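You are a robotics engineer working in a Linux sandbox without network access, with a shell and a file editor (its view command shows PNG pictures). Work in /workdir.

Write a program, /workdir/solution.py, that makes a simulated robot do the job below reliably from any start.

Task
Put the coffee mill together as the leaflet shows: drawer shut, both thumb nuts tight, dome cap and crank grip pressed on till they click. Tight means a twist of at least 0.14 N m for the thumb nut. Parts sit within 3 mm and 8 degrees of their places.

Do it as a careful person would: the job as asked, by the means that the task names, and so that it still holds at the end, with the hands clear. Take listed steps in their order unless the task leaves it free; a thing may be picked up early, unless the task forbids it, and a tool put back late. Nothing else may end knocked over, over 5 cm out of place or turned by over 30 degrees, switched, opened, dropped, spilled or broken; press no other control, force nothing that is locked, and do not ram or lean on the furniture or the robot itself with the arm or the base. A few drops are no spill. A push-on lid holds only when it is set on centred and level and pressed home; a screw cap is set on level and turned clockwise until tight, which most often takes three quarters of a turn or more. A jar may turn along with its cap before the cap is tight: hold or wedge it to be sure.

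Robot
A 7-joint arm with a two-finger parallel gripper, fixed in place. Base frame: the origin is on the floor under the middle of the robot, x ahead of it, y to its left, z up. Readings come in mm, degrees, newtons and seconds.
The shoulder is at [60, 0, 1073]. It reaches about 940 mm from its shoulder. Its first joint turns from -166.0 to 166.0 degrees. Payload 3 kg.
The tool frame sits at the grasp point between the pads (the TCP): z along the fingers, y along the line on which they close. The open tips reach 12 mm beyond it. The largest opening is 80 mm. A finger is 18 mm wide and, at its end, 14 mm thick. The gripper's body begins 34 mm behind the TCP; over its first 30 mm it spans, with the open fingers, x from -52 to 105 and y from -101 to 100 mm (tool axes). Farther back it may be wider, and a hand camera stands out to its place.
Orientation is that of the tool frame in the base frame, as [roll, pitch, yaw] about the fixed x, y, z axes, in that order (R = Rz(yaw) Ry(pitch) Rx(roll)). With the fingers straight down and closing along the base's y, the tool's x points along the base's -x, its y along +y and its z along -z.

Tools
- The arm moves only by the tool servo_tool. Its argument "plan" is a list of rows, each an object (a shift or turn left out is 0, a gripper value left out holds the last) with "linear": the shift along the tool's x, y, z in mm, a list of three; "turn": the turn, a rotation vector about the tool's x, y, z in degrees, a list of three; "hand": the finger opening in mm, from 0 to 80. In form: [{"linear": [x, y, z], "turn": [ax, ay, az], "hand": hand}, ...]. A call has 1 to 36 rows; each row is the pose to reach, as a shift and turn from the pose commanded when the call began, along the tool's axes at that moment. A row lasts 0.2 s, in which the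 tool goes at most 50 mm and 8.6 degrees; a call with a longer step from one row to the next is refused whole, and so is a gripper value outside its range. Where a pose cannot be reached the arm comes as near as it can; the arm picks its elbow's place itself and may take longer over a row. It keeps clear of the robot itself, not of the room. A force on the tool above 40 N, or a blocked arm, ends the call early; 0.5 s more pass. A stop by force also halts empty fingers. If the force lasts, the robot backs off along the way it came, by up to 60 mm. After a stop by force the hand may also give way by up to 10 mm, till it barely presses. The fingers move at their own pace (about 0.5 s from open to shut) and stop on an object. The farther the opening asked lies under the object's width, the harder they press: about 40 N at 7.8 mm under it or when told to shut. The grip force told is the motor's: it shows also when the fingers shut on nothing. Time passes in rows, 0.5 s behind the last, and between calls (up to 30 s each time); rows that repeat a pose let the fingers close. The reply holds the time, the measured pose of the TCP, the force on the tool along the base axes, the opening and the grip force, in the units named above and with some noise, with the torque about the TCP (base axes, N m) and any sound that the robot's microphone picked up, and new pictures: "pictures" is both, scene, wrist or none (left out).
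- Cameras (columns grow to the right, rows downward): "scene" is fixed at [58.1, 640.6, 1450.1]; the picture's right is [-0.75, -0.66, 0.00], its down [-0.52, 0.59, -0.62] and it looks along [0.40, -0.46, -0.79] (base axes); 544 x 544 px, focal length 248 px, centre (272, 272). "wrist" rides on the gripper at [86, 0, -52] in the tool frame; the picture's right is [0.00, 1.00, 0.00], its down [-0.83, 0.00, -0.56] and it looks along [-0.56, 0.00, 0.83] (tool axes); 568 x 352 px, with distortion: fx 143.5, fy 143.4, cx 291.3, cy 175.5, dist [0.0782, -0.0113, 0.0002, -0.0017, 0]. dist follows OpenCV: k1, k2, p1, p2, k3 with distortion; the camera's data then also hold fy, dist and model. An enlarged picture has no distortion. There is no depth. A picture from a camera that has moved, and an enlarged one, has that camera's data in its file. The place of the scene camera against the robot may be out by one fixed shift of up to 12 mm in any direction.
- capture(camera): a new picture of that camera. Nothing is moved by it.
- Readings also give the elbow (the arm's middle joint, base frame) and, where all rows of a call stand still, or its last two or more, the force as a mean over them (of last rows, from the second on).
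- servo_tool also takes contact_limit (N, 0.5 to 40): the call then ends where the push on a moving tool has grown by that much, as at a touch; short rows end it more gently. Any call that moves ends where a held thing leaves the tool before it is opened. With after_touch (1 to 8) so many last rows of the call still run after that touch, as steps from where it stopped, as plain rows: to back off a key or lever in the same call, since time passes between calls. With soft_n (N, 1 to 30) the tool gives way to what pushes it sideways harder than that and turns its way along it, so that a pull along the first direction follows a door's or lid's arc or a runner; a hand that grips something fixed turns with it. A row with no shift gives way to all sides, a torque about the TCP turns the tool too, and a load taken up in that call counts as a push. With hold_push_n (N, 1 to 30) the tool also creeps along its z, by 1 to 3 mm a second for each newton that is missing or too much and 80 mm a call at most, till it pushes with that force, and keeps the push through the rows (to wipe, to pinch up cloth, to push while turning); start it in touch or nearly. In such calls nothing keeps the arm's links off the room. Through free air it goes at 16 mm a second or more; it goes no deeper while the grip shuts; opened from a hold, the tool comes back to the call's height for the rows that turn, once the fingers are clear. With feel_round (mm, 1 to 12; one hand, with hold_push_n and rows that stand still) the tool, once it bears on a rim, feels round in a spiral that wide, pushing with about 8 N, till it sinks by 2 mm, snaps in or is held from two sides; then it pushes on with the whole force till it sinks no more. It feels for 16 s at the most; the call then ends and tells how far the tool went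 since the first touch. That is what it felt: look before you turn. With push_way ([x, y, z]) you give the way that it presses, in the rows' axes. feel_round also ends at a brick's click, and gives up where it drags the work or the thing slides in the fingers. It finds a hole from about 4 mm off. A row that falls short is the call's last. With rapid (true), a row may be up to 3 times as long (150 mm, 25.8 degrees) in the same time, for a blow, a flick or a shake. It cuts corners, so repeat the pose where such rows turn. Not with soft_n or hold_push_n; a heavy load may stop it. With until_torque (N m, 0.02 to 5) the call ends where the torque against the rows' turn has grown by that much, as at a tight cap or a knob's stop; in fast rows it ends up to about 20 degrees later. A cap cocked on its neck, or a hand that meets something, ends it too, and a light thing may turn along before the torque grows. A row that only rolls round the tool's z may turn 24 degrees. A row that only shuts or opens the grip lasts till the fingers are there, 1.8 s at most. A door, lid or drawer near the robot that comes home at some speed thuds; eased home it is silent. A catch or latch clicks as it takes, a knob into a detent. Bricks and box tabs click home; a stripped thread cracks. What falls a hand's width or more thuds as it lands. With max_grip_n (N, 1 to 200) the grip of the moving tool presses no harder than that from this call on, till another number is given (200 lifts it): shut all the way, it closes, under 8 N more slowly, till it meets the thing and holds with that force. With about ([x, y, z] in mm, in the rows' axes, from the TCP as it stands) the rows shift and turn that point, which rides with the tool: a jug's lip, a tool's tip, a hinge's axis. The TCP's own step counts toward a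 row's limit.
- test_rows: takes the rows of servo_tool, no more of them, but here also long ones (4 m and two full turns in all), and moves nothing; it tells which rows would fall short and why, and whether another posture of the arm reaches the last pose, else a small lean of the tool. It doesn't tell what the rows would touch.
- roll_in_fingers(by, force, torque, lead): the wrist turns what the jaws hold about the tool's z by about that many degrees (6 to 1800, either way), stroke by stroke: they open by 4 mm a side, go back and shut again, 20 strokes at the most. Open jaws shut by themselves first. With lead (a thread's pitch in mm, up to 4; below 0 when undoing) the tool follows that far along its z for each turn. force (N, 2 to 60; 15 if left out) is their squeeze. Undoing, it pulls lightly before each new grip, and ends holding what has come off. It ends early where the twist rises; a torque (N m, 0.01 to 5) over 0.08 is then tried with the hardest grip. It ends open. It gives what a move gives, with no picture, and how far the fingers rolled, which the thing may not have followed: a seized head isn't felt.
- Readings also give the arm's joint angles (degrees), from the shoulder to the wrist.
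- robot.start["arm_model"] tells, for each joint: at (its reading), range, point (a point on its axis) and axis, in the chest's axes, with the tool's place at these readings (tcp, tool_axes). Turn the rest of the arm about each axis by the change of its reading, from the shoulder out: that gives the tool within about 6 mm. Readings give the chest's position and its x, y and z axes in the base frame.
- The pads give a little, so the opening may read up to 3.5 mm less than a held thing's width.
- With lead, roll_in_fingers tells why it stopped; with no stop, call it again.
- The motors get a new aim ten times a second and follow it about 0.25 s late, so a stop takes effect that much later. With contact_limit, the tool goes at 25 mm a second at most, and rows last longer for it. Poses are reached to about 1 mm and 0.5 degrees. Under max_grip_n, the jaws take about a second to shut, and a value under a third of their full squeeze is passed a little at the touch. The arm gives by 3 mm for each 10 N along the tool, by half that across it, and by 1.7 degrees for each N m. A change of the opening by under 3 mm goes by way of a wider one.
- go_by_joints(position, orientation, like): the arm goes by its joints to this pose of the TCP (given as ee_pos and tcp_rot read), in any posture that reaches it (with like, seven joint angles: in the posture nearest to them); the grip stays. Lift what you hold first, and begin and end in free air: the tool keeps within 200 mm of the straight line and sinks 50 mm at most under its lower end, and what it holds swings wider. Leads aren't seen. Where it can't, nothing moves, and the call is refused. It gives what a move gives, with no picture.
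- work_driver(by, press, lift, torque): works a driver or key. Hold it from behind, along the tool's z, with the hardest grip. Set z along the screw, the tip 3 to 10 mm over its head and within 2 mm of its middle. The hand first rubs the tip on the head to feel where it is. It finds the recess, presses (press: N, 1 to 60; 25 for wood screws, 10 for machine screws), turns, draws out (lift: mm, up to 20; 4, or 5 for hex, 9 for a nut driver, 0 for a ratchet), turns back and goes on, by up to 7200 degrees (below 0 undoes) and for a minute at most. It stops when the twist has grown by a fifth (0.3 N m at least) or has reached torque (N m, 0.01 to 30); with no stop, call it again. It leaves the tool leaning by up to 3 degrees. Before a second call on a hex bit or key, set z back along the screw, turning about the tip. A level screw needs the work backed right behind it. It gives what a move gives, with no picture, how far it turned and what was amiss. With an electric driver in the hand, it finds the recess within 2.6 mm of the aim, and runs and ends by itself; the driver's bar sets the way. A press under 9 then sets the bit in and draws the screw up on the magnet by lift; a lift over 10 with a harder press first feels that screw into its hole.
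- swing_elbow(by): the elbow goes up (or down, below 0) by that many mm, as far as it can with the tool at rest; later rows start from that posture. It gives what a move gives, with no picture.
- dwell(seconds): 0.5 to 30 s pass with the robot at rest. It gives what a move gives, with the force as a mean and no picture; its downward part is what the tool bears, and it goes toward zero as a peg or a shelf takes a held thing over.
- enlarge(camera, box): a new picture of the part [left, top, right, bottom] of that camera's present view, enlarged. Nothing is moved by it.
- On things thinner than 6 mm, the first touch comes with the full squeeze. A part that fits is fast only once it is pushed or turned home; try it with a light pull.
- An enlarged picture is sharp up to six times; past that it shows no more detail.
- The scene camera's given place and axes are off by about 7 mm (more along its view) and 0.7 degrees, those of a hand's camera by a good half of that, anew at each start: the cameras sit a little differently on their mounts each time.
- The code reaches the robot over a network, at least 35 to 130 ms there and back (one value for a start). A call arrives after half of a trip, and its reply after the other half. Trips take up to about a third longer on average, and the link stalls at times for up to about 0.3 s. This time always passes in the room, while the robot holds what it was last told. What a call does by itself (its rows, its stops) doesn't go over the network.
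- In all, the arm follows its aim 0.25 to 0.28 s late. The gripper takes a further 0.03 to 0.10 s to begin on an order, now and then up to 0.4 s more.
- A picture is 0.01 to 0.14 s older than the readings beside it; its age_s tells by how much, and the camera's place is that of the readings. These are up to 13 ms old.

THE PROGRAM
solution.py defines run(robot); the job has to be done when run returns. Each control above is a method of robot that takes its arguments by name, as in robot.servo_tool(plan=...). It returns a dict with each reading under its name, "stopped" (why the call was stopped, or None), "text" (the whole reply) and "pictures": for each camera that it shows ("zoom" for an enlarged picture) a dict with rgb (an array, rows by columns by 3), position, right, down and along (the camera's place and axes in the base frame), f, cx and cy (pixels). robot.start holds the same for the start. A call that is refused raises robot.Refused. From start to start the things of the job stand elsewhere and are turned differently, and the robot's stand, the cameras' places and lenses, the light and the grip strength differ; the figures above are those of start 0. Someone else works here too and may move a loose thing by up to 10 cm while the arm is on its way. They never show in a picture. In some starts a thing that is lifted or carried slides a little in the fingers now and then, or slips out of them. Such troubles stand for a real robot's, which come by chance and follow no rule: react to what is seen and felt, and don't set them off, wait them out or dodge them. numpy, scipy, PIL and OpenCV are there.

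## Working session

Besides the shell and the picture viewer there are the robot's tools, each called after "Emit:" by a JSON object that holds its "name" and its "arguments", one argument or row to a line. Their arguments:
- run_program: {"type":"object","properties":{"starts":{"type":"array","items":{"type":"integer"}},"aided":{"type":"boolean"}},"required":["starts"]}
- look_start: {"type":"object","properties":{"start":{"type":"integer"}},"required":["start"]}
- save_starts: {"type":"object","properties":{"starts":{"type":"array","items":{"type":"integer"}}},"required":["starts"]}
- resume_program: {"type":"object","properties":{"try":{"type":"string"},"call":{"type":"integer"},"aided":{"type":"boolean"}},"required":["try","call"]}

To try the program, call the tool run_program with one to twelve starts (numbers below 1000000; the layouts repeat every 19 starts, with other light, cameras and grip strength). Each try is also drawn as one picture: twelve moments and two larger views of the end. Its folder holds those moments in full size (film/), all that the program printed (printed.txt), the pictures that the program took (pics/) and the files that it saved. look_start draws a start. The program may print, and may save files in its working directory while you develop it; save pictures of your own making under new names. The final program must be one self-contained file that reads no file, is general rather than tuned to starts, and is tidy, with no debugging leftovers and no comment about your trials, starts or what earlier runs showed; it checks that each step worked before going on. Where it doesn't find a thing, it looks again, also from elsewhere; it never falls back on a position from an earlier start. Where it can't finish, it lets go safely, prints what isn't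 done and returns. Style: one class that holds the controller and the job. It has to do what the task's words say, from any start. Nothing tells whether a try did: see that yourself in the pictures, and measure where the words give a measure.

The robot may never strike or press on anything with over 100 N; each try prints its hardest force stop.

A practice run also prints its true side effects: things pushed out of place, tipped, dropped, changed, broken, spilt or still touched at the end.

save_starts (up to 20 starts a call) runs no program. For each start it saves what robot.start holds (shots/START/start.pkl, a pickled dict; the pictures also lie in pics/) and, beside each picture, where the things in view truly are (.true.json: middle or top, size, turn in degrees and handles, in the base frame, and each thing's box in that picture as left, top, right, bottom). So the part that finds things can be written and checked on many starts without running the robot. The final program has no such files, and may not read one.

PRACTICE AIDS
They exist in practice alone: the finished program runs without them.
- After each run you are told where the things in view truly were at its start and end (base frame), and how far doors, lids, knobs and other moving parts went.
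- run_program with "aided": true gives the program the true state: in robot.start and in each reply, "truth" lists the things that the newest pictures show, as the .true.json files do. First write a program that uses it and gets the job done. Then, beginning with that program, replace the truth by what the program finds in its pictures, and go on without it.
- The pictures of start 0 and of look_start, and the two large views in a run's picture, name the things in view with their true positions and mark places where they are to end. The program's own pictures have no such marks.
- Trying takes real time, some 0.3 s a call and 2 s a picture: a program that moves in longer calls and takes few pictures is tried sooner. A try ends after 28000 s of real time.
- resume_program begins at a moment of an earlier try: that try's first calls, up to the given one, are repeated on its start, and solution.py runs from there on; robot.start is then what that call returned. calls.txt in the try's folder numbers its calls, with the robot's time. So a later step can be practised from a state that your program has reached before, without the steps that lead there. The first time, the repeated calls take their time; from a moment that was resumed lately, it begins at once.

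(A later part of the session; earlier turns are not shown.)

```bash
cd /workdir && ls . src dev runs && wc -l src/*.py && cat src/0_head.py src/a_geometry.py src/b_shapes.py
```

```text
.:
dev
pics
runs
shots
solution.py
src
start0

dev:
acc.py
base.py
build.py
cal.pkl
det.py
exp1.py
h_survey.py
lay.py
lib.py
m1.py
m2.py
m3.py
meas.py
mont.py
off.py
orth.py
rank.py

runs:
002_start1
003_start1
004_start1
006_start17
006_start4
007_start11
007_start8
008_start2
009_start2
010_start2
011_start0
011_start1
011_start2
011_start3
011_start4
011_start5
011_start6
011_start7
011_start8
011_start9
012_start10
012_start11
012_start12
012_start13
012_start14
012_start15
012_start16
012_start17
012_start18

src:
0_head.py
a_geometry.py
b_shapes.py
c_pictures.py
d_fitting.py
e_finding.py
g_hand.py
m1_motion.py
m2_seeing.py
m3_planning.py
   13 src/0_head.py
  223 src/a_geometry.py
   75 src/b_shapes.py
   83 src/c_pictures.py
  134 src/d_fitting.py
  182 src/e_finding.py
   71 src/g_hand.py
  122 src/m1_motion.py
  174 src/m2_seeing.py
  163 src/m3_planning.py
 1240 total
"""Puts the coffee mill together. Lengths are in mm, angles in degrees, forces in newtons."""

from itertools import product
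from types import SimpleNamespace as Record

import cv2
import numpy as np
from numpy.linalg import norm
from scipy import ndimage
from scipy.spatial import KDTree
from scipy.spatial.transform import Rotation


# ---------------------------------------------------------------- rigid motions

UP = np.array([0.0, 0.0, 1.0])


def pose(position=(0, 0, 0), turn=(0, 0, 0)):
    """4 x 4 pose from a position and a rotation vector in degrees."""
    result = np.eye(4)
    result[:3, :3] = Rotation.from_rotvec(np.array(turn, float), degrees=True).as_matrix()
    result[:3, 3] = position
    return result


def inverse(frame):
    return np.linalg.inv(frame)


def apply(frame, points):
    return np.asarray(points, float) @ frame[:3, :3].T + frame[:3, 3]


def moved(frame, shift=(0, 0, 0), turn=(0, 0, 0)):
    """The frame shifted, and turned about its own origin, both along its parent's axes."""
    result = pose(turn=turn) @ frame
    result[:3, 3] = frame[:3, 3] + shift
    return result


def turn_between(start, end):
    """Rotation vector in degrees, along the parent's axes, that takes one frame to the other."""
    return Rotation.from_matrix(end[:3, :3] @ start[:3, :3].T).as_rotvec(degrees=True)


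def turn_onto(source, target):
    """Smallest rotation vector in degrees that takes one unit vector to the other."""
    axis = np.cross(source, target)
    return unit(axis) * np.degrees(np.arctan2(norm(axis), source @ target))


def unit(vectors):
    return vectors / np.maximum(norm(vectors, axis=-1, keepdims=True), 1e-9)


def wrap(angle):
    return (angle + 180) % 360 - 180


def bearing(vector):
    return np.degrees(np.arctan2(vector[1], vector[0]))


def tilt(frame):
    return np.degrees(np.arccos(np.clip(frame[2, 2], -1, 1)))


def lattice(*axes):
    return np.stack(np.meshgrid(*axes, indexing="ij"), -1).reshape(-1, len(axes)).astype(float)


def steps(low, high, step):
    """Middles of equal intervals, about a step long, between two values."""
    count = max(1, round(abs(high - low) / step))
    return low + (np.arange(count) + 0.5) * (high - low) / count


def thin(points, cell):
    """One of the points from each cell of a grid."""
    return points[np.unique(np.floor(points / cell), axis=0, return_index=True)[1]]


# ---------------------------------------------------------------- shapes

def lathe(profile, colour, at=(0, 0, 0), turn=(0, 0, 0), cut=False):
    """Solid of revolution; the (radius, height) corners run counter-clockwise round its section."""
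    corners = np.array(profile, float)
    low = corners[:, 1].min() - 1
    section = np.zeros((int((np.ptp(corners[:, 1]) + 2) * 10), int(corners[:, 0].max() * 10) + 10), np.uint8)
    cv2.fillPoly(section, [np.rint((corners - [0, low]) * 10).astype(np.int32)], 1)
    depth = (ndimage.distance_transform_edt(section) - ndimage.distance_transform_edt(1 - section)) / 10
    along = unit(np.roll(corners, -1, 0) - corners)
    return Record(corners=corners, normals=along[:, ::-1] * [1, -1], depth=depth, low=low,
                  frame=pose(at, turn), colour=colour, cut=cut, half=None)


def box(x, y, z, colour, cut=False):
    spans = np.array([x, y, z], float)
    return Record(half=np.ptp(spans, axis=1) / 2, frame=pose(spans.mean(1)), colour=colour, cut=cut)


def depth_in_solid(solid, points):
    local = (points - solid.frame[:3, 3]) @ solid.frame[:3, :3]
    if solid.half is not None:
        return (solid.half - np.abs(local)).min(-1)
    rows = np.clip((local[..., 2] - solid.low) * 10 + 0.5, 0, solid.depth.shape[0] - 1)
    columns = np.minimum(np.hypot(local[..., 0], local[..., 1]) * 10 + 0.5, solid.depth.shape[1] - 1)
    return solid.depth[rows.astype(int), columns.astype(int)]


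def depth_in(solids, points):
    """How deep the points lie in the material; below zero outside it."""
    depth = np.max([depth_in_solid(solid, points) for solid in solids if not solid.cut], 0)
    for solid in solids:
        if solid.cut:
            depth = np.minimum(depth, -depth_in_solid(solid, points))
    return depth


def revolve(radius, height, angles):
    radius, height, angles = np.broadcast_arrays(radius, height, angles)
    return np.stack([radius * np.cos(angles), radius * np.sin(angles), height], -1)


def solid_creases(solid, step):
    """Rows of point, tangent and both face normals along a solid's creases, in its own frame."""
    if solid.half is None:
        for index, (radius, height) in enumerate(solid.corners):
            if radius > 0:
                angles = steps(0, 2 * np.pi, min(step / radius, 0.5))
                yield (revolve(radius, height, angles), revolve(1.0, 0.0, angles + np.pi / 2),
                       revolve(*solid.normals[index - 1], angles), revolve(*solid.normals[index], angles))
        return
    for axis, first, second in product(range(3), (-1, 1), (-1, 1)):
        along, one, other = np.roll(np.eye(3), -axis, 0) * [[1], [first], [second]]
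        run = steps(-solid.half[axis], solid.half[axis], step)[:, None]
        yield np.broadcast_arrays((one + other) * solid.half + run * along, along, one, other)


def solid_skin(solid, step):
    """Rows of point and normal on a solid's faces, in its own frame."""
    if solid.half is None:
        for start, end, normal in zip(solid.corners, np.roll(solid.corners, -1, 0), solid.normals):
            for share in steps(0, 1, step / norm(end - start)):
                radius, height = start + share * (end - start)
                if radius > 0:
                    angles = steps(0, 2 * np.pi, min(step / radius, 1.0))
                    yield revolve(radius, height, angles), revolve(*normal, angles)
        return
    for axis, side in product(range(3), (-1, 1)):
        spans = [[side * half] if k == axis else steps(-half, half, step) for k, half in enumerate(solid.half)]
        yield np.broadcast_arrays(lattice(*spans), side * np.eye(3)[axis])


def solid_limbs(solid, eye, step):
    """Rows of point and tangent where a round solid's faces turn away from the eye."""
    eye = apply(inverse(solid.frame), eye)
    for start, end, normal in zip(solid.corners, np.roll(solid.corners, -1, 0), solid.normals):
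        if normal[0] > 0.05:
            radius, height = (start + steps(0, 1, step / norm(end - start))[:, None] * (end - start)).T
            cosine = (radius - normal[1] / normal[0] * (eye[2] - height)) / max(np.hypot(*eye[:2]), 1e-6)
            real = np.abs(cosine) < 1
            for side in (-1, 1):
                angles = np.arctan2(eye[1], eye[0]) + side * np.arccos(cosine[real])
                yield revolve(radius[real], height[real], angles), revolve(*unit(end - start), angles)


def gather(solid, pieces):
    """Joins rows of a point and its directions, and carries them into the part's frame."""
    rows = np.concatenate([np.stack(piece, 1) for piece in pieces]) @ solid.frame[:3, :3].T
    rows[:, 0] += solid.frame[:3, 3]
    return rows


def shape(step, *solids):
    """A part made of solids and cuts, with points every step along its creases and on its faces."""
    creases, skin, colours = [], [], []
    for solid in solids:
        rows = gather(solid, solid_creases(solid, step))
        corner = unit(rows[:, 2] + rows[:, 3])
        across = np.cross(rows[:, 1], corner)
        filled = sum(depth_in(solids, rows[:, 0] + 0.5 * way) > 0 for way in (corner, -corner, across, -across))
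        smooth = (rows[:, 2] * rows[:, 3]).sum(1) > 0.8
        creases.append(rows[(filled % 2 == 1) | smooth])
        rows = gather(solid, solid_skin(solid, 2 * step)) * [[1], [-1 if solid.cut else 1]]
        rows = rows[(depth_in(solids, rows[:, 0] + 0.4 * rows[:, 1]) < 0)
                    & (depth_in(solids, rows[:, 0] - 0.4 * rows[:, 1]) > 0)]
        skin.append(rows)
        colours += [solid.colour] * len(rows)
    creases, skin = np.concatenate(creases), np.concatenate(skin)
    low, high = skin[:, 0].min(0), skin[:, 0].max(0)
    middle = (low + high) / 2
    return Record(solids=solids, step=step, creases=creases, skin=skin, colours=np.array(colours),
                  low=low, high=high, middle=middle, radius=norm(skin[:, 0] - middle, axis=1).max(),
                  cloud=thin(np.r_[creases[:, 0], skin[:, 0]], 2.5 * step),
                  round=len(solids) == 1 and solids[0].half is None, outlines={})


def hidden(body, points, eye):
    """Which points the body hides from the eye; all are given in the body's frame."""
    rays = unit(eye - points)
    with np.errstate(divide="ignore", invalid="ignore"):
        bounds = np.stack([(body.low - points) / rays, (body.high - points) / rays])
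    enter = np.maximum(np.nanmax(bounds.min(0), 1), 0.5)
    leave = np.minimum(np.nanmin(bounds.max(0), 1), norm(eye - points, axis=1))
    result = leave > enter
    if result.any():
        length = (leave - enter)[result, None]
        run = enter[result, None] + length * steps(0, 1, 1.5 / length.max())
        samples = points[result, None] + run[..., None] * rays[result, None]
        result[result] = (depth_in(body.solids, samples) > 0.2).any(1)
    return result


def trace_outline(body, eye):
    rows = body.creases
    facing = np.einsum("nkj,nj->nk", rows[:, 2:], eye - rows[:, 0]) > 0
    sharp = (rows[:, 2] * rows[:, 3]).sum(1) <= 0.8
    found = [rows[sharp | (facing[:, 0] != facing[:, 1]), :2]]
    found += [gather(solid, solid_limbs(solid, eye, body.step))
              for solid in body.solids if solid.half is None and not solid.cut]
    rows = np.concatenate(found)
    return rows[~hidden(body, rows[:, 0], eye)]


def outline(body, eye):
    """Rows of point and tangent along the edges that the body shows to an eye in its frame."""
    spin = pose(turn=(0, 0, bearing(eye) if body.round else 0))[:3, :3]
    way = eye @ spin - body.middle
    key = (*np.rint(20 * unit(way)), round(6 * np.log(norm(way))))
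    if key not in body.outlines:
        body.outlines[key] = trace_outline(body, eye @ spin)
    return body.outlines[key] @ spin.T


# ---------------------------------------------------------------- the kit

STUDS = [(46, 46, 80), (-46, -46, 80)]
CRANK_THROW = 75.5
DRAWER_LEFT_OUT = 22

SHAPES = dict(
    case=shape(3, box((-68, 68), (-68, 68), (0, 16), "walnut"),
               box((-59.9, 59.9), (-59.9, 59.9), (16, 79.8), "walnut"),
               box((-29, 29), (-59.9, 30), (16, 50), "walnut", cut=True),
               box((-25, 25), (-60.3, -59.9), (52.4, 66), "brass"),
               lathe([(0, 58), (4.5, 58), (4.5, 68), (19.6, 68), (19.6, 80), (0, 80)], "any", cut=True),
               *[lathe([(0, 0), (3, 0), (3, 12.5), (2, 14), (0, 14)], "brass", at=stud) for stud in STUDS]),
    block=shape(4, box((-85, 85), (-60, 60), (0, 14), "beech")),
    hopper=shape(2, box((-58, 58), (-58, 58), (0.3, 3.7), "brass"),
                 lathe([(20, 3.7), (23.5, 3.7), (23.5, 12), (28.7, 25), (29.4, 51), (28.9, 52), (27, 52), (26.5, 26),
                        (20, 13)], "brass"),
                 lathe([(4.4, 42), (9.5, 42), (9.5, 58), (4.4, 58)], "brass"),
                 box((-28, -8), (-4, 4), (47.5, 50.8), "brass"), box((8, 28), (-4, 4), (47.5, 50.8), "brass"),
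                 *[lathe([(0, 0), (radius, 0), (radius, 3.7), (0, 3.7)], "any", at=(x, y, 0), cut=True)
                   for x, y, radius in ((46, 46, 3.8), (-46, -46, 3.8), (0, 0, 20))]),
    drawer=shape(2, box((-27.9, 27.9), (-32, 56), (0, 31.9), "beech"),
                 box((-28.3, 28.3), (-40, -32), (0, 35.4), "beech"),
                 box((-24.1, 24.1), (-32, 52), (4, 31.9), "beech", cut=True),
                 lathe([(0, 0), (2.3, 0), (2.3, 6), (8, 9.5), (8, 13.3), (5.2, 15.7), (0, 16)], "brass",
                       at=(0, -40, 18), turn=(90, 0, 0))),
    spindle=shape(1.5, lathe([(0, 0), (3.9, 0), (3.9, 10), (12, 10), (12, 14), (6, 30), (3.9, 30), (3.9, 123.2),
                              (3.1, 124), (0, 124)], "nickel")),
    crank=shape(1.5, box((8, 68), (-6, 6), (0, 5), "iron"),
                lathe([(4.3, 0), (9.9, 0), (9.9, 15.7), (5.2, 16), (4.3, 15)], "iron"),
                lathe([(0, 0), (9.5, 0), (9.5, 5.4), (0, 5.4)], "iron", at=(CRANK_THROW, 0, 0)),
                lathe([(0, 5.4), (3.8, 5.4), (3.8, 18.5), (3, 19.5), (0, 19.5)], "any", at=(CRANK_THROW, 0, 0))),
    grip=shape(1, lathe([(0, 0), (8.9, 0), (8.6, 14.3), (12.6, 21.5), (13.5, 31.3), (9.8, 37.3), (0, 39)], "beech")),
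    nut=shape(1, lathe([(3.2, 1), (4.3, 0), (7, 0), (7, 6.5), (10.3, 6.5), (10.3, 17), (9.9, 18), (4.3, 18),
                        (3.2, 17)], "brass")),
    ring=shape(1.5, lathe([(13.1, 2), (15, 0), (18, 0), (19, 1), (19, 20), (18, 21), (15, 21), (13.1, 19)], "steel")),
    wheel=shape(1.5, lathe([(4.3, 1), (5.3, 0), (16.4, 0), (16.8, 1), (16.8, 8), (16.4, 9), (5.3, 9), (4.3, 8)],
                           "steel")),
    sleeve=shape(1, lathe([(4.3, 1), (5.3, 0), (9, 0.5), (9, 11.5), (5.3, 12), (4.3, 11)], "nylon")),
    cap=shape(1, lathe([(0, 0), (9.4, 0), (9.4, 9.3), (8.3, 10.5), (7.3, 13.4), (4.5, 16.2), (0, 17)], "steel")),
    stud=shape(0.7, lathe([(0, 4), (3, 4), (3, 12.5), (2, 14), (0, 14)], "brass")),
    pads=shape(0.7, box((-8.7, 8.7), (-9.5, 9.5), (-6.3, 9.2), "iron")),
    finger=shape(6, box((-9.5, 9.5), (-0.5, 14), (-7.5, 10.5), "any"), box((-10, 10), (5, 20), (-14, -7.5), "any"),
                 box((-11, 11), (10, 27), (-37, -14), "any"), box((-21, 21), (-45, 100), (-60, -30), "any")),
)

KIT = ("case", "hopper", "block", "drawer", "crank", "spindle", "grip", "wheel", "ring", "nut", "nut", "sleeve", "cap")
NAMES = dict(block="parts block", ring="burr ring", nut="thumb nut", wheel="setting wheel", cap="dome cap",
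             grip="crank grip")

# Width at which a part is gripped, and the heights on it under which the finger tips may not go.
HOLDS = dict(case=(40.4, [70.5]), drawer=(56.5, [22]), ring=(38, [13]), spindle=(7.8, [95, 45]), hopper=(58.5, [33]),
             nut=(20.6, [7.5]), sleeve=(18, [2]), wheel=(33.6, [1]), crank=(19.8, [1.5]), cap=(18.8, [1]),
             grip=(26.5, [17]))


def leaflet_step(kind, seat, entry, host):
    return Record(kind=kind, seat=pose(seat), entry=np.array(entry, float), host=host)


# In the case's frame: where a part sits, how far from there it first meets the mill, and what it goes onto.
LEAFLET = [
    leaflet_step("drawer", (0, -28, 16), (0, -88, 0), "case"),
    leaflet_step("ring", (0, 0, 68), (0, 0, 12), "case"),
    leaflet_step("spindle", (0, 0, 58), (0, 0, 31), "case"),
    leaflet_step("hopper", (0, 0, 80), (0, 0, 102), "spindle"),
    *[leaflet_step("nut", (x, y, 84), (0, 0, 10), "stud") for x, y, _ in STUDS],
    leaflet_step("sleeve", (0, 0, 138), (0, 0, 44), "spindle"),
    leaflet_step("wheel", (0, 0, 150), (0, 0, 32), "spindle"),
    leaflet_step("crank", (0, 0, 159), (0, 0, 23), "spindle"),
    leaflet_step("cap", (0, 0, 175), (0, 0, 7), "spindle"),
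    leaflet_step("grip", (CRANK_THROW, 0, 164.4), (0, 0, 14), "crank"),
]
```

```bash
cd /workdir && cat src/c_pictures.py src/d_fitting.py
```

```text
# ---------------------------------------------------------------- pictures

def camera_frame(picture):
    axes = np.array([picture["right"], picture["down"], picture["along"]]).T
    return pose(picture["position"], Rotation.from_matrix(axes).as_rotvec(degrees=True))


def make_view(picture):
    """A picture with its camera, and with the warmth, greenness and brightness of its pixels."""
    rgb = np.ascontiguousarray(picture["rgb"], np.uint8)
    logs = np.log(cv2.GaussianBlur(rgb.astype(np.float32), (0, 0), 1.2) + 6)
    tones = logs @ np.float32([[1, -0.5, 1 / 3], [0, 1, 1 / 3], [-1, -0.5, 1 / 3]])
    return Record(rgb=rgb, tones=tones, told=camera_frame(picture), frame=camera_frame(picture),
                  focal=picture["f"], centre=np.array([picture["cx"], picture["cy"]]) - 0.5,
                  bend=picture.get("dist", (0, 0))[:2], size=np.array(rgb.shape[1::-1]), cover=[])


def project(view, points):
    local = (points - view.frame[:3, 3]) @ view.frame[:3, :3]
    flat = local[..., :2] / np.maximum(local[..., 2:], 1e-3)
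    if any(view.bend):
        square = (flat ** 2).sum(-1, keepdims=True).clip(max=5)
        flat = flat * (1 + view.bend[0] * square + view.bend[1] * square ** 2)
    return flat * view.focal + view.centre


def in_picture(view, pixels, margin=2):
    return ((pixels >= margin) & (pixels < view.size - 1 - margin)).all(-1)


def look_up(image, pixels):
    columns = np.clip(pixels[..., 0] + 0.5, 0, image.shape[1] - 1).astype(int)
    rows = np.clip(pixels[..., 1] + 0.5, 0, image.shape[0] - 1).astype(int)
    return image[rows, columns]


def table_tone(views):
    """The tone of the table top, which is the greenest large thing in view."""
    tones = np.concatenate([view.tones[::4, ::4].reshape(-1, 3) for view in views])
    green = tones[:, 1] - 0.35 * np.abs(tones[:, 0])
    tone = np.median(tones[green > np.quantile(green, 0.96)], 0)
    for _ in range(5):
        tone = np.median(tones[is_table(tones - tone)], 0)
    return tone


def is_table(tones):
    """Which tones, taken against the table's, are those of the table in light or shade."""
    return (np.abs(tones[..., 0]) < 0.14) & (tones[..., 1] > -0.045) & (tones[..., 1] < 0.08)


def bare(views, tone, points):
    """In how many views the table shows through each point, and how many hold that point at all."""
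    green, seen = np.zeros((2,) + points.shape[:-1], int)
    for view in views:
        pixels = project(view, points)
        inside = in_picture(view, pixels)
        green[inside] += is_table(look_up(view.tones, pixels[inside]) - tone)
        seen += inside
    return green, seen


def largest_patch(mask):
    labels, _ = ndimage.label(mask)
    return mask & (labels == 1 + np.bincount(labels.ravel(), minlength=2)[1:].argmax())


def find_table(views, tone, height):
    """The table's frame (y points at the wall behind it) and its extent in that frame, or None."""
    span = np.arange(-1200, 1200, 6)
    points = lattice(span, span, [height])
    green = (bare(views, tone, points)[0] > 0) & (norm(points[:, :2], axis=1) < 1200)
    green = ndimage.binary_opening(green.reshape(len(span), -1), iterations=2)
    points = points[(green & largest_patch(ndimage.binary_dilation(green, iterations=4))).ravel()]
    if len(points) < 2000:
        return None
    ways = revolve(1.0, 0.0, np.radians(np.arange(0, 180, 0.25)))
    way = ways[np.argmin([np.ptp(np.quantile(points @ way, (0.003, 0.997))) for way in ways])]
    frame = pose((0, 0, height), (0, 0, bearing(way * np.mean(points @ way)) - 90))
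    low, high = np.quantile(apply(inverse(frame), points)[:, :2], (0.001, 0.999), axis=0)
    return Record(frame=frame, low=np.maximum(low, -600), high=np.minimum(high, (750, 1200)))


# ---------------------------------------------------------------- fitting shapes to edges

FREE = (3, 3, 3, 6, 6, 6)
STANDING = (5, 5, 0.2, 0.02, 0.02, 6)
FIXED = (1e-4,) * 6


def make_part(kind, frame, slack=STANDING):
    """A shape at a pose; the slack tells how far each shift and turn of that pose may be out."""
    return Record(kind=kind, body=SHAPES[kind], frame=frame, slack=slack, score=0.0, step=None)


def middle_of(part):
    return apply(part.frame, part.body.middle)


def cloud_of(parts):
    return np.concatenate([np.zeros((0, 3))] + [apply(part.frame, part.body.cloud) for part in parts])


def shows(view, point, radius):
    ahead = (point - view.frame[:3, 3]) @ view.frame[:3, 2]
    return ahead > 20 and in_picture(view, project(view, point), -radius * view.focal / ahead)


def in_sight(view, points, others):
    """Which points lie in the picture and behind neither the fingers nor other parts."""
    seen = in_picture(view, project(view, points), 4)
    for other in [*others, *view.cover]:
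        if seen.any():
            back = inverse(other.frame)
            seen[seen] = ~hidden(other.body, apply(back, points[seen]), apply(back, view.frame[:3, 3]))
    return seen


def edges_in_sight(view, part, others):
    """Points on the part's visible edges, and the way that each edge runs in the picture."""
    rows = outline(part.body, apply(inverse(part.frame), view.frame[:3, 3])) @ part.frame[:3, :3].T
    points = rows[:, 0] + part.frame[:3, 3]
    seen = in_sight(view, points, [other for other in others if other is not part])
    return points[seen], unit(project(view, points[seen] + 0.1 * rows[seen, 1]) - project(view, points[seen]))


def match_edges(view, part, others, reach):
    """Picture edges across each of the part's edge points, and how part and camera move these."""
    points, along = edges_in_sight(view, part, others)
    if len(points) < 6:
        return None
    across = along[:, ::-1] * [1, -1]
    local = apply(inverse(view.frame), points)
    scale = view.focal / np.median(local[:, 2])
    run = np.arange(-int(reach * scale) - 4, int(reach * scale) + 5)
    pixels = project(view, points)[:, None] + run[:, None] * across[:, None]
    lanes = np.float32([cv2.remap(view.rgb, np.float32(pixels + lane * along[:, None]), None, cv2.INTER_LINEAR,
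                                  borderMode=cv2.BORDER_REPLICATE) for lane in range(-2, 3)])
    slope = norm(ndimage.gaussian_filter1d(lanes.mean(0), 0.9, axis=1, order=1), axis=-1)
    skew = norm(ndimage.gaussian_filter1d(lanes[3:].mean(0) - lanes[:2].mean(0), 0.9, axis=1), axis=-1) / 3
    before, at, after = slope[:, :-2], slope[:, 1:-1], slope[:, 2:]
    peak = (at > before) & (at >= after) & (at > 2 * skew[:, 1:-1]) & (at > 1.5)
    fraction = (before - after) / np.minimum(2 * (before - 2 * at + after), -1e-6)
    pull = np.c_[across, -(across * local[:, :2]).sum(1) / local[:, 2]] * view.focal / local[:, 2:]
    pull_outside = pull @ view.frame[:3, :3].T
    return Record(offsets=run[1:-1] + np.where(peak, fraction, 0), weights=peak * at ** 2 / (at ** 2 + 36), scale=scale,
                  by_part=np.c_[pull_outside, np.radians(np.cross(points - middle_of(part), pull_outside))],
                  by_camera=-np.c_[pull, np.radians(np.cross(local, pull))])


def best_matches(match, shifts, blur):
    """For each edge point, once shifted: the offset and weight of the likeliest edge, and their spread."""
    spread = max(blur * match.scale, 0.7)
    weights = match.weights * np.exp(-0.5 * ((match.offsets - shifts[:, None]) / spread) ** 2)
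    best = np.arange(len(weights)), weights.argmax(1)
    return match.offsets[best], weights[best], spread


def nudge(part, change):
    """Shifts a part and turns it about its middle."""
    middle = pose(part.body.middle)
    part.frame = moved(part.frame @ middle, change[:3], change[3:]) @ inverse(middle)


def fit(sightings, blurs, others=(), camera_slack=FIXED):
    """Moves parts, and the camera on its mount, till the outlines lie on edges in the parts' views.

    Each sighting is a part and its views. The blurs, in mm, tell how far off an edge may be in each round."""
    stiffness = 1 / np.concatenate([part.slack for part, _ in sightings] + [camera_slack]) ** 2
    gone = np.zeros(len(stiffness))
    for blur in blurs:
        matches = [(np.r_[6 * index:6 * index + 6, -6:0], match_edges(view, part, others, 2.5 * blur))
                   for index, (part, views) in enumerate(sightings)
                   for view in views if shows(view, middle_of(part), part.body.radius)]
        change = np.zeros(len(gone))
        for _ in range(5):
            matrix, vector = np.diag(stiffness), -stiffness * gone
            for columns, match in matches:
                if match:
                    slopes = np.c_[match.by_part, match.by_camera]
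                    offsets, weights, spread = best_matches(match, slopes @ change[columns], blur)
                    weighted = slopes.T * weights / (3 * spread) ** 2
                    matrix[np.ix_(columns, columns)] += weighted @ slopes
                    vector[columns] += weighted @ offsets
            change = np.linalg.solve(matrix, vector)
        gone += change
        for (part, _), share in zip(sightings, change.reshape(-1, 6)):
            nudge(part, share)
        for view in {id(view): view for _, views in sightings for view in views}.values():
            view.frame = view.frame @ pose(change[-6:-3], change[-3:])


def edge_score(part, views, others):
    """The share of the part's visible outline that lies on edges in the views."""
    matches = [match_edges(view, part, others, 1) for view in views if shows(view, middle_of(part), part.body.radius)]
    weights = [best_matches(match, np.zeros(1), 0.35)[1] for match in matches if match]
    return sum(map(np.sum, weights)) / (sum(map(len, weights)) + 10)


def slide(part, views, others, changes):
    """Gives the part the best of many small changes of pose; tells how well its outline then fits."""
    changes = np.pad(changes, ((0, 0), (0, 6 - changes.shape[1])))
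    reach = norm(changes[:, :3], axis=1).max() + np.radians(np.abs(changes[:, 3:]).max()) * part.body.radius
    totals, count = np.zeros(len(changes)), 10
    for view in views:
        match = shows(view, middle_of(part), part.body.radius) and match_edges(view, part, others, reach)
        if match:
            near = ndimage.maximum_filter1d(match.weights, 2 * int(0.6 * match.scale) + 1)
            near = ndimage.maximum_filter1d(ndimage.gaussian_filter1d(near, 0.4 * match.scale), 3)
            near -= near.mean(1, keepdims=True)
            columns = np.clip(changes @ match.by_part.T + near.shape[1] / 2, 0, near.shape[1] - 1).astype(int)
            totals += near[np.arange(len(near)), columns].sum(1)
            count += len(near)
    nudge(part, changes[(totals - 1e-3 * norm(changes, axis=1)).argmax()])
    return totals.max() / count
```

```bash
cd /workdir && cat src/e_finding.py src/g_hand.py
```

```text
# ---------------------------------------------------------------- finding parts

# Ranges of warmth, greenness and brightness, taken against the table top in the same light.
COLOURS = dict(
    walnut=((0.40, -0.18, -1.9), (0.90, -0.07, -0.25)),
    brass=((0.45, -0.018, -1.7), (1.90, 0.30, 0.80)),
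    beech=((0.33, -0.085, -1.5), (0.85, -0.015, 0.50)),
    iron=((-0.10, -0.16, -3.0), (0.15, -0.04, -0.10)),
    steel=((-0.08, -0.15, -0.7), (0.35, -0.04, 0.90)),
    nylon=((0.04, -0.11, -0.7), (0.20, -0.035, 0.80)),
    nickel=((0.08, -0.12, -0.9), (0.45, -0.035, 0.20)),
)
CELL = 5
LIKELY, SURE = 0.26, 0.36


def has_colour(tones, colour):
    low, high = COLOURS[colour]
    return ((tones > low) & (tones < high)).all(-1)


def colour_votes(part, views, others, tone, only=None):
    """For each sighting of a point on the part's faces, whether it has the part's colour."""
    body, votes = part.body, [np.zeros(0, bool)]
    mirrors_table = (body.colours == "steel") & (body.skin[:, 1] @ part.frame[2, :3] < 0.5)
    chosen = np.flatnonzero(body.colours == only if only else (body.colours != "any") & ~mirrors_table)
    chosen = chosen[::1 + len(chosen) // 500]
    for view in views:
        if shows(view, middle_of(part), body.radius):
            rays = unit(apply(inverse(part.frame), view.frame[:3, 3]) - body.skin[chosen, 0])
            facing = chosen[(rays * body.skin[chosen, 1]).sum(1) > 0.25]
            points = apply(part.frame, body.skin[facing, 0])
            seen = in_sight(view, points, [part, *others])
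            tones, colours = look_up(view.tones, project(view, points[seen])) - tone, body.colours[facing[seen]]
            votes += [has_colour(tones[colours == colour], colour) for colour in set(colours)]
    return np.concatenate(votes)


def rate(part, views, others, tone):
    """How well the views bear the part out, by its edges and its colour."""
    votes = colour_votes(part, views, others, tone)
    part.edge, part.colour = edge_score(part, views, others), votes.sum() / (len(votes) + 3)
    part.score = part.edge * min(1, part.colour / 0.6)
    return part.score


def colour_space(views, tone, frame, low, high):
    """For each colour and each cell of a block of space, the share of the views that show it there."""
    axes = [np.arange(start, end, CELL) for start, end in zip(low, high)]
    points = apply(frame, lattice(*axes))
    counts = np.zeros((len(points), 8), np.uint8)
    for view in views:
        flags = [has_colour(view.tones[::2, ::2] - tone, colour) for colour in COLOURS]
        pixels = project(view, points)
        inside = in_picture(view, pixels)
        counts[inside] += look_up(np.dstack(flags + [np.ones_like(flags[0])]), pixels[inside] / 2)
    shares = (counts[:, :-1] / (counts[:, -1:] + np.float32(2))).T.reshape(-1, *map(len, axes))
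    return Record(shares=dict(zip(COLOURS, shares)), frame=frame @ pose(low))


def colour_guesses(kind, space, tips, levels):
    """Poses at which the part would cover cells of its colour, the likeliest first.

    The part is tipped in each given way, turned all round and set on each level."""
    body, guesses = SHAPES[kind], []
    shares = space.shares[body.solids[0].colour]
    too_wide = int(min((body.high - body.low)[:2]) / CELL) + 3
    shares = shares - 0.9 * ndimage.grey_opening(ndimage.grey_closing(shares, (3, 3, 1)), (too_wide, too_wide, 1))
    shares -= 0.6 * ndimage.uniform_filter(shares, (int(3 * body.radius / CELL),) * 2 + (1,))
    rim = int(body.radius / CELL) + 1
    padded = np.pad(shares, ((rim, rim), (rim, rim), (0, 0))).transpose(2, 0, 1).copy()
    for tip, level in product(tips, levels):
        skin = body.skin[body.colours == body.solids[0].colour]
        skin = apply(tip, skin[skin[:, 1] @ tip[2, :3] > -0.3, 0] - body.middle)
        skin = skin[np.linspace(0, len(skin) - 1, 97).astype(int)]
        height = level - apply(tip, body.skin[:, 0] - body.middle)[:, 2].min()
        even = body.round and abs(tip[2, 2]) > 0.99
        turns = [pose(turn=(0, 0, yaw)) for yaw in steps(0, 360, 360 if even else np.degrees(CELL / body.radius))]
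        scores = np.zeros((len(turns),) + shares.shape[:2], np.float32)
        for score, turn in zip(scores, turns):
            for x, y, z in np.rint((apply(turn, skin) + height * UP) / CELL + (rim, rim, 0)).astype(int):
                score += padded[min(z, len(padded) - 1), x:x + score.shape[0], y:y + score.shape[1]] / len(skin)
        peaks = (scores == ndimage.maximum_filter(scores, 3, mode="wrap")) & (scores > 0.02)
        for turn, x, y in np.argwhere(peaks)[np.argsort(-scores[peaks])[:100]]:
            frame = space.frame @ pose((x * CELL, y * CELL, height)) @ turns[turn] @ tip @ pose(-body.middle)
            guesses.append((scores[turn, x, y], frame))
    return [frame for _, frame in sorted(guesses, key=lambda guess: -guess[0])]


def overlaps(part, others):
    """Whether a good share of the part would lie inside one of the others."""
    points = apply(part.frame, part.body.skin[::3, 0] - 1.5 * part.body.skin[::3, 1])
    return any((depth_in(other.body.solids, apply(inverse(other.frame), points)) > 0).mean() > 0.25 for other in others
               if norm(middle_of(other) - middle_of(part)) < other.body.radius + part.body.radius)


def best_fits(kind, guesses, tries, slack, views, others, tone):
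    """Tries guessed poses against the edges in the views; gives the fitted parts, the best first."""
    parts = []
    for part in (make_part(kind, frame, slack) for frame in guesses):
        alike = sum(norm(middle_of(part) - middle_of(other)) < 0.6 * part.body.radius for other in parts)
        if alike < max(4, tries // 8) and not overlaps(part, others):
            parts.append(part)
        if len(parts) == tries:
            break
    span = np.arange(-6, 6.1, 1.2)
    changes = lattice(span, span, (0,) if slack == STANDING else (-3, -1.5, 0, 1.5, 3), [0], [0],
                      (0,) if SHAPES[kind].round else (-3, -1.5, 0, 1.5, 3))
    parts = sorted(parts, key=lambda part: -slide(part, views, others, changes))[:6]
    for part in parts:
        fit([(part, views)], (1.5, 1, 0.6, 0.4), others)
        rate(part, views, others, tone)
    return sorted((part for part in parts if not overlaps(part, others)), key=lambda part: -part.score)


def best_turned(part, views, others, tone):
    """Tells apart the quarter turns of a part that cover nearly the same space."""
    twins = [make_part(part.kind, part.frame, part.slack) for _ in range(4 if part.kind in ("case", "hopper") else 2)]
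    for index, twin in enumerate(twins):
        nudge(twin, np.r_[0, 0, 0, part.frame[:3, 2] * index * 360 / len(twins)])
        fit([(twin, views)], (2, 1, 0.6, 0.4), others)
        rate(twin, views, others, tone)
    if part.kind == "case":
        return max(twins, key=lambda twin: (colour_votes(twin, views, others, tone, "brass") - 0.25).sum())
    return max(twins, key=lambda twin: twin.score)


def resting_tips(kind):
    """The ways other than upright in which a part can lie on a flat top or lean on an edge."""
    body = SHAPES[kind]
    ways = unit(lattice(*[np.arange(-12, 13)] * 3))
    ways = thin(ways[norm(ways, axis=1) > 0], 0.06)
    if body.round:
        ways = revolve(1.0, 0.0, np.radians(np.arange(-90, 91, 2)))[:, [0, 2, 1]]
    heights = ((body.skin[:, 0].mean(0) - body.cloud) @ ways.T).max(0)
    stable = [way for way, height in zip(ways, heights) if way[2] < 0.9 and height <= heights[ways @ way > 0.99].min()]
    tips = [pose(turn=turn_onto(way, UP) if way[2] > -0.999 else (0, 180, 0)) for way in stable]
    return tips + [pose(turn=(0, lean, 0)) for lean in (15, 27, 38) if body.round]


def search(kind, space, views, others, tone):
    """The best fit of a kind of part: upright if that is borne out well, else in any resting pose."""
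    tops = dict(block=14, hopper=4, drawer=4, case=80)
    levels = {0} | {round(other.frame[2, 3] - space.frame[2, 3] + tops[other.kind])
                    for other in others if other.kind in tops}
    small = SHAPES[kind].round
    upright_levels = [5] if kind == "spindle" else levels if small else [0]
    fits = best_fits(kind, colour_guesses(kind, space, [np.eye(4)], upright_levels), 50 if small else 16,
                     STANDING, views, others, tone)
    if fits and not small:
        fits = [best_turned(fits[0], views, others, tone)]
    if not (fits and fits[0].score > SURE) and kind not in ("case", "block"):
        guesses = colour_guesses(kind, space, [np.eye(4)] + resting_tips(kind), levels)
        fits += best_fits(kind, guesses, 120 if small else 60, FREE, views, others, tone)
    return max(fits, key=lambda part: part.score, default=None)


def track(part, views, others, reach=6):
    """Refits a part near its last pose; if the views do not bear that out, it keeps that pose."""
    before, span = part.frame, np.linspace(-reach, reach, 13)
    slide(part, views, others, lattice(span, span))
    fit([(part, views)], (1.2, 0.7, 0.4, 0.25), others)
    part.score = edge_score(part, views, others)
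    if part.score < LIKELY:
        part.frame = before
    return part.score >= LIKELY


def clutter_heights(views, tone, table, parts):
    """Cells of the table top, and how high whatever else stands there may be; leaflets lean on the wall."""
    axes = [np.arange(low, high, CELL) for low, high in zip(table.low, table.high)]
    cells = apply(table.frame, lattice(*axes, [0])).reshape(*map(len, axes), 3)
    taken = ndimage.median_filter(bare(views, tone, cells)[0] == 0, 5)
    if parts:
        taken &= KDTree(cloud_of(parts)[:, :2]).query(cells[..., :2])[0] > 12
    taken = ndimage.binary_dilation(ndimage.binary_opening(taken, np.ones((4, 4))))
    by_wall = axes[1] > table.high[1] - 140
    heights = 150.0 * taken
    heights[:, by_wall] = np.minimum(2.8 * CELL * np.cumsum(taken[:, by_wall], 1), 305)
    return cells, heights


# ---------------------------------------------------------------- the hand

DOWN = pose(turn=(0, 180, 0))


def hand_pose(position, heading, lean=0):
    """Fingers down with the camera looking along the heading; a lean tips the fingers that way."""
    return pose(position, (0, 0, heading)) @ pose(turn=(0, -lean, 0)) @ DOWN


def heading_and_swing(tool):
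    """Splits a tool's orientation into a heading and the rotation vector of its lean."""
    quaternion = Rotation.from_matrix((tool @ DOWN)[:3, :3]).as_quat()
    heading = wrap(2 * np.degrees(np.arctan2(quaternion[2], quaternion[3])))
    return heading, turn_between(DOWN, pose(turn=(0, 0, -heading)) @ tool)


# Boxes in the tool's frame as x, y and z spans, with the gap that each is to keep.
FINGER_BOXES = [(-9.5, 9.5, 0, 14, -8, 12, 1.5), (-10, 10, 0, 21, -17, -8, 2), (-11, 11, 8, 27, -37, -17, 2)]
BODY_BOXES = [(-21, 21, -102, 102, -55, -34, 3), (-30, 30, -102, 102, -100, -55, 3), (-53, -20, -20, 20, -90, -44, 3),
              (72, 106, -16, 16, -82, -42, 6), (20, 80, -8, 8, -110, -68, 4), (-48, 48, -130, 108, -155, -100, 6),
              (-60, 60, -60, 60, -290, -155, 8)]
CORNERS = lattice((-1, 1), (-1, 1), (-1, 1))
ARM_LENGTH, ARM_RADIUS = 713, 72


def hand_boxes(opening):
    """Middles, half sizes and gaps of the hand's boxes; the two finger tips come first."""
    rows = np.array([row for row in FINGER_BOXES for _ in range(2)] + BODY_BOXES, float)
    middles, halves = (rows[:, 1:6:2] + rows[:, :6:2]) / 2, (rows[:, 1:6:2] - rows[:, :6:2]) / 2
    middles[:6, 1] = (middles[:6, 1] + opening / 2) * ([1, -1] * 3)
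    return middles, halves, rows[:, 6]


def box_distances(points, middles, halves):
    """For each box, the distance of the nearest point; below zero if that lies inside."""
    outside = np.abs(points[:, None] - middles) - halves
    return (norm(np.maximum(outside, 0), axis=2) + np.minimum(outside.max(2), 0)).min(0, initial=99)


def tip_depth(pitch):
    """How far under the grasp point the finger tips end when the hand is pitched."""
    return 12 * abs(np.cos(np.radians(pitch))) + 9.5 * abs(np.sin(np.radians(pitch)))


def grasps(part):
    """Tool poses from which the part can be gripped as it lies, with the tips clear of its support."""
    spots = [(0, 0, spin) for spin in range(0, 360, 15)]
    if part.kind == "drawer":
        spots = [(0, -31, 90), (0, -31, -90)]
    if part.kind == "case":
        spots = [(*revolve(39.7, 0, np.radians(side))[:2], side + spin) for side in range(0, 360, 90) for spin in (-90, 90)]
    frame = part.frame
    if part.body.round:
        frame = frame @ pose(turn=(0, 0, bearing(frame[2, :3])))
    support = cloud_of([part])[:, 2].min() + 1
    for (x, y, spin), floor, pitch in product(spots, HOLDS[part.kind][1], range(-180, 180, 6)):
        tool = frame @ hand_pose((x, y, floor + tip_depth(pitch)), spin, pitch)
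        if tool[2, 2] < -0.65 and abs(tool[2, 1]) < 0.45:
            middles, halves, _ = hand_boxes(HOLDS[part.kind][0] + 12)
            rise = max(0, support - apply(tool, middles[:2, None] + CORNERS * halves[0])[..., 2].min())
            if rise < 9:
                yield moved(tool, rise * UP)


def gap_round(body, frame, obstacles):
    """The distance from the box round a body to the nearest obstacle."""
    local = apply(inverse(frame), obstacles)
    return box_distances(local, body.middle[None], (body.high - body.low) / 2)[0]
```

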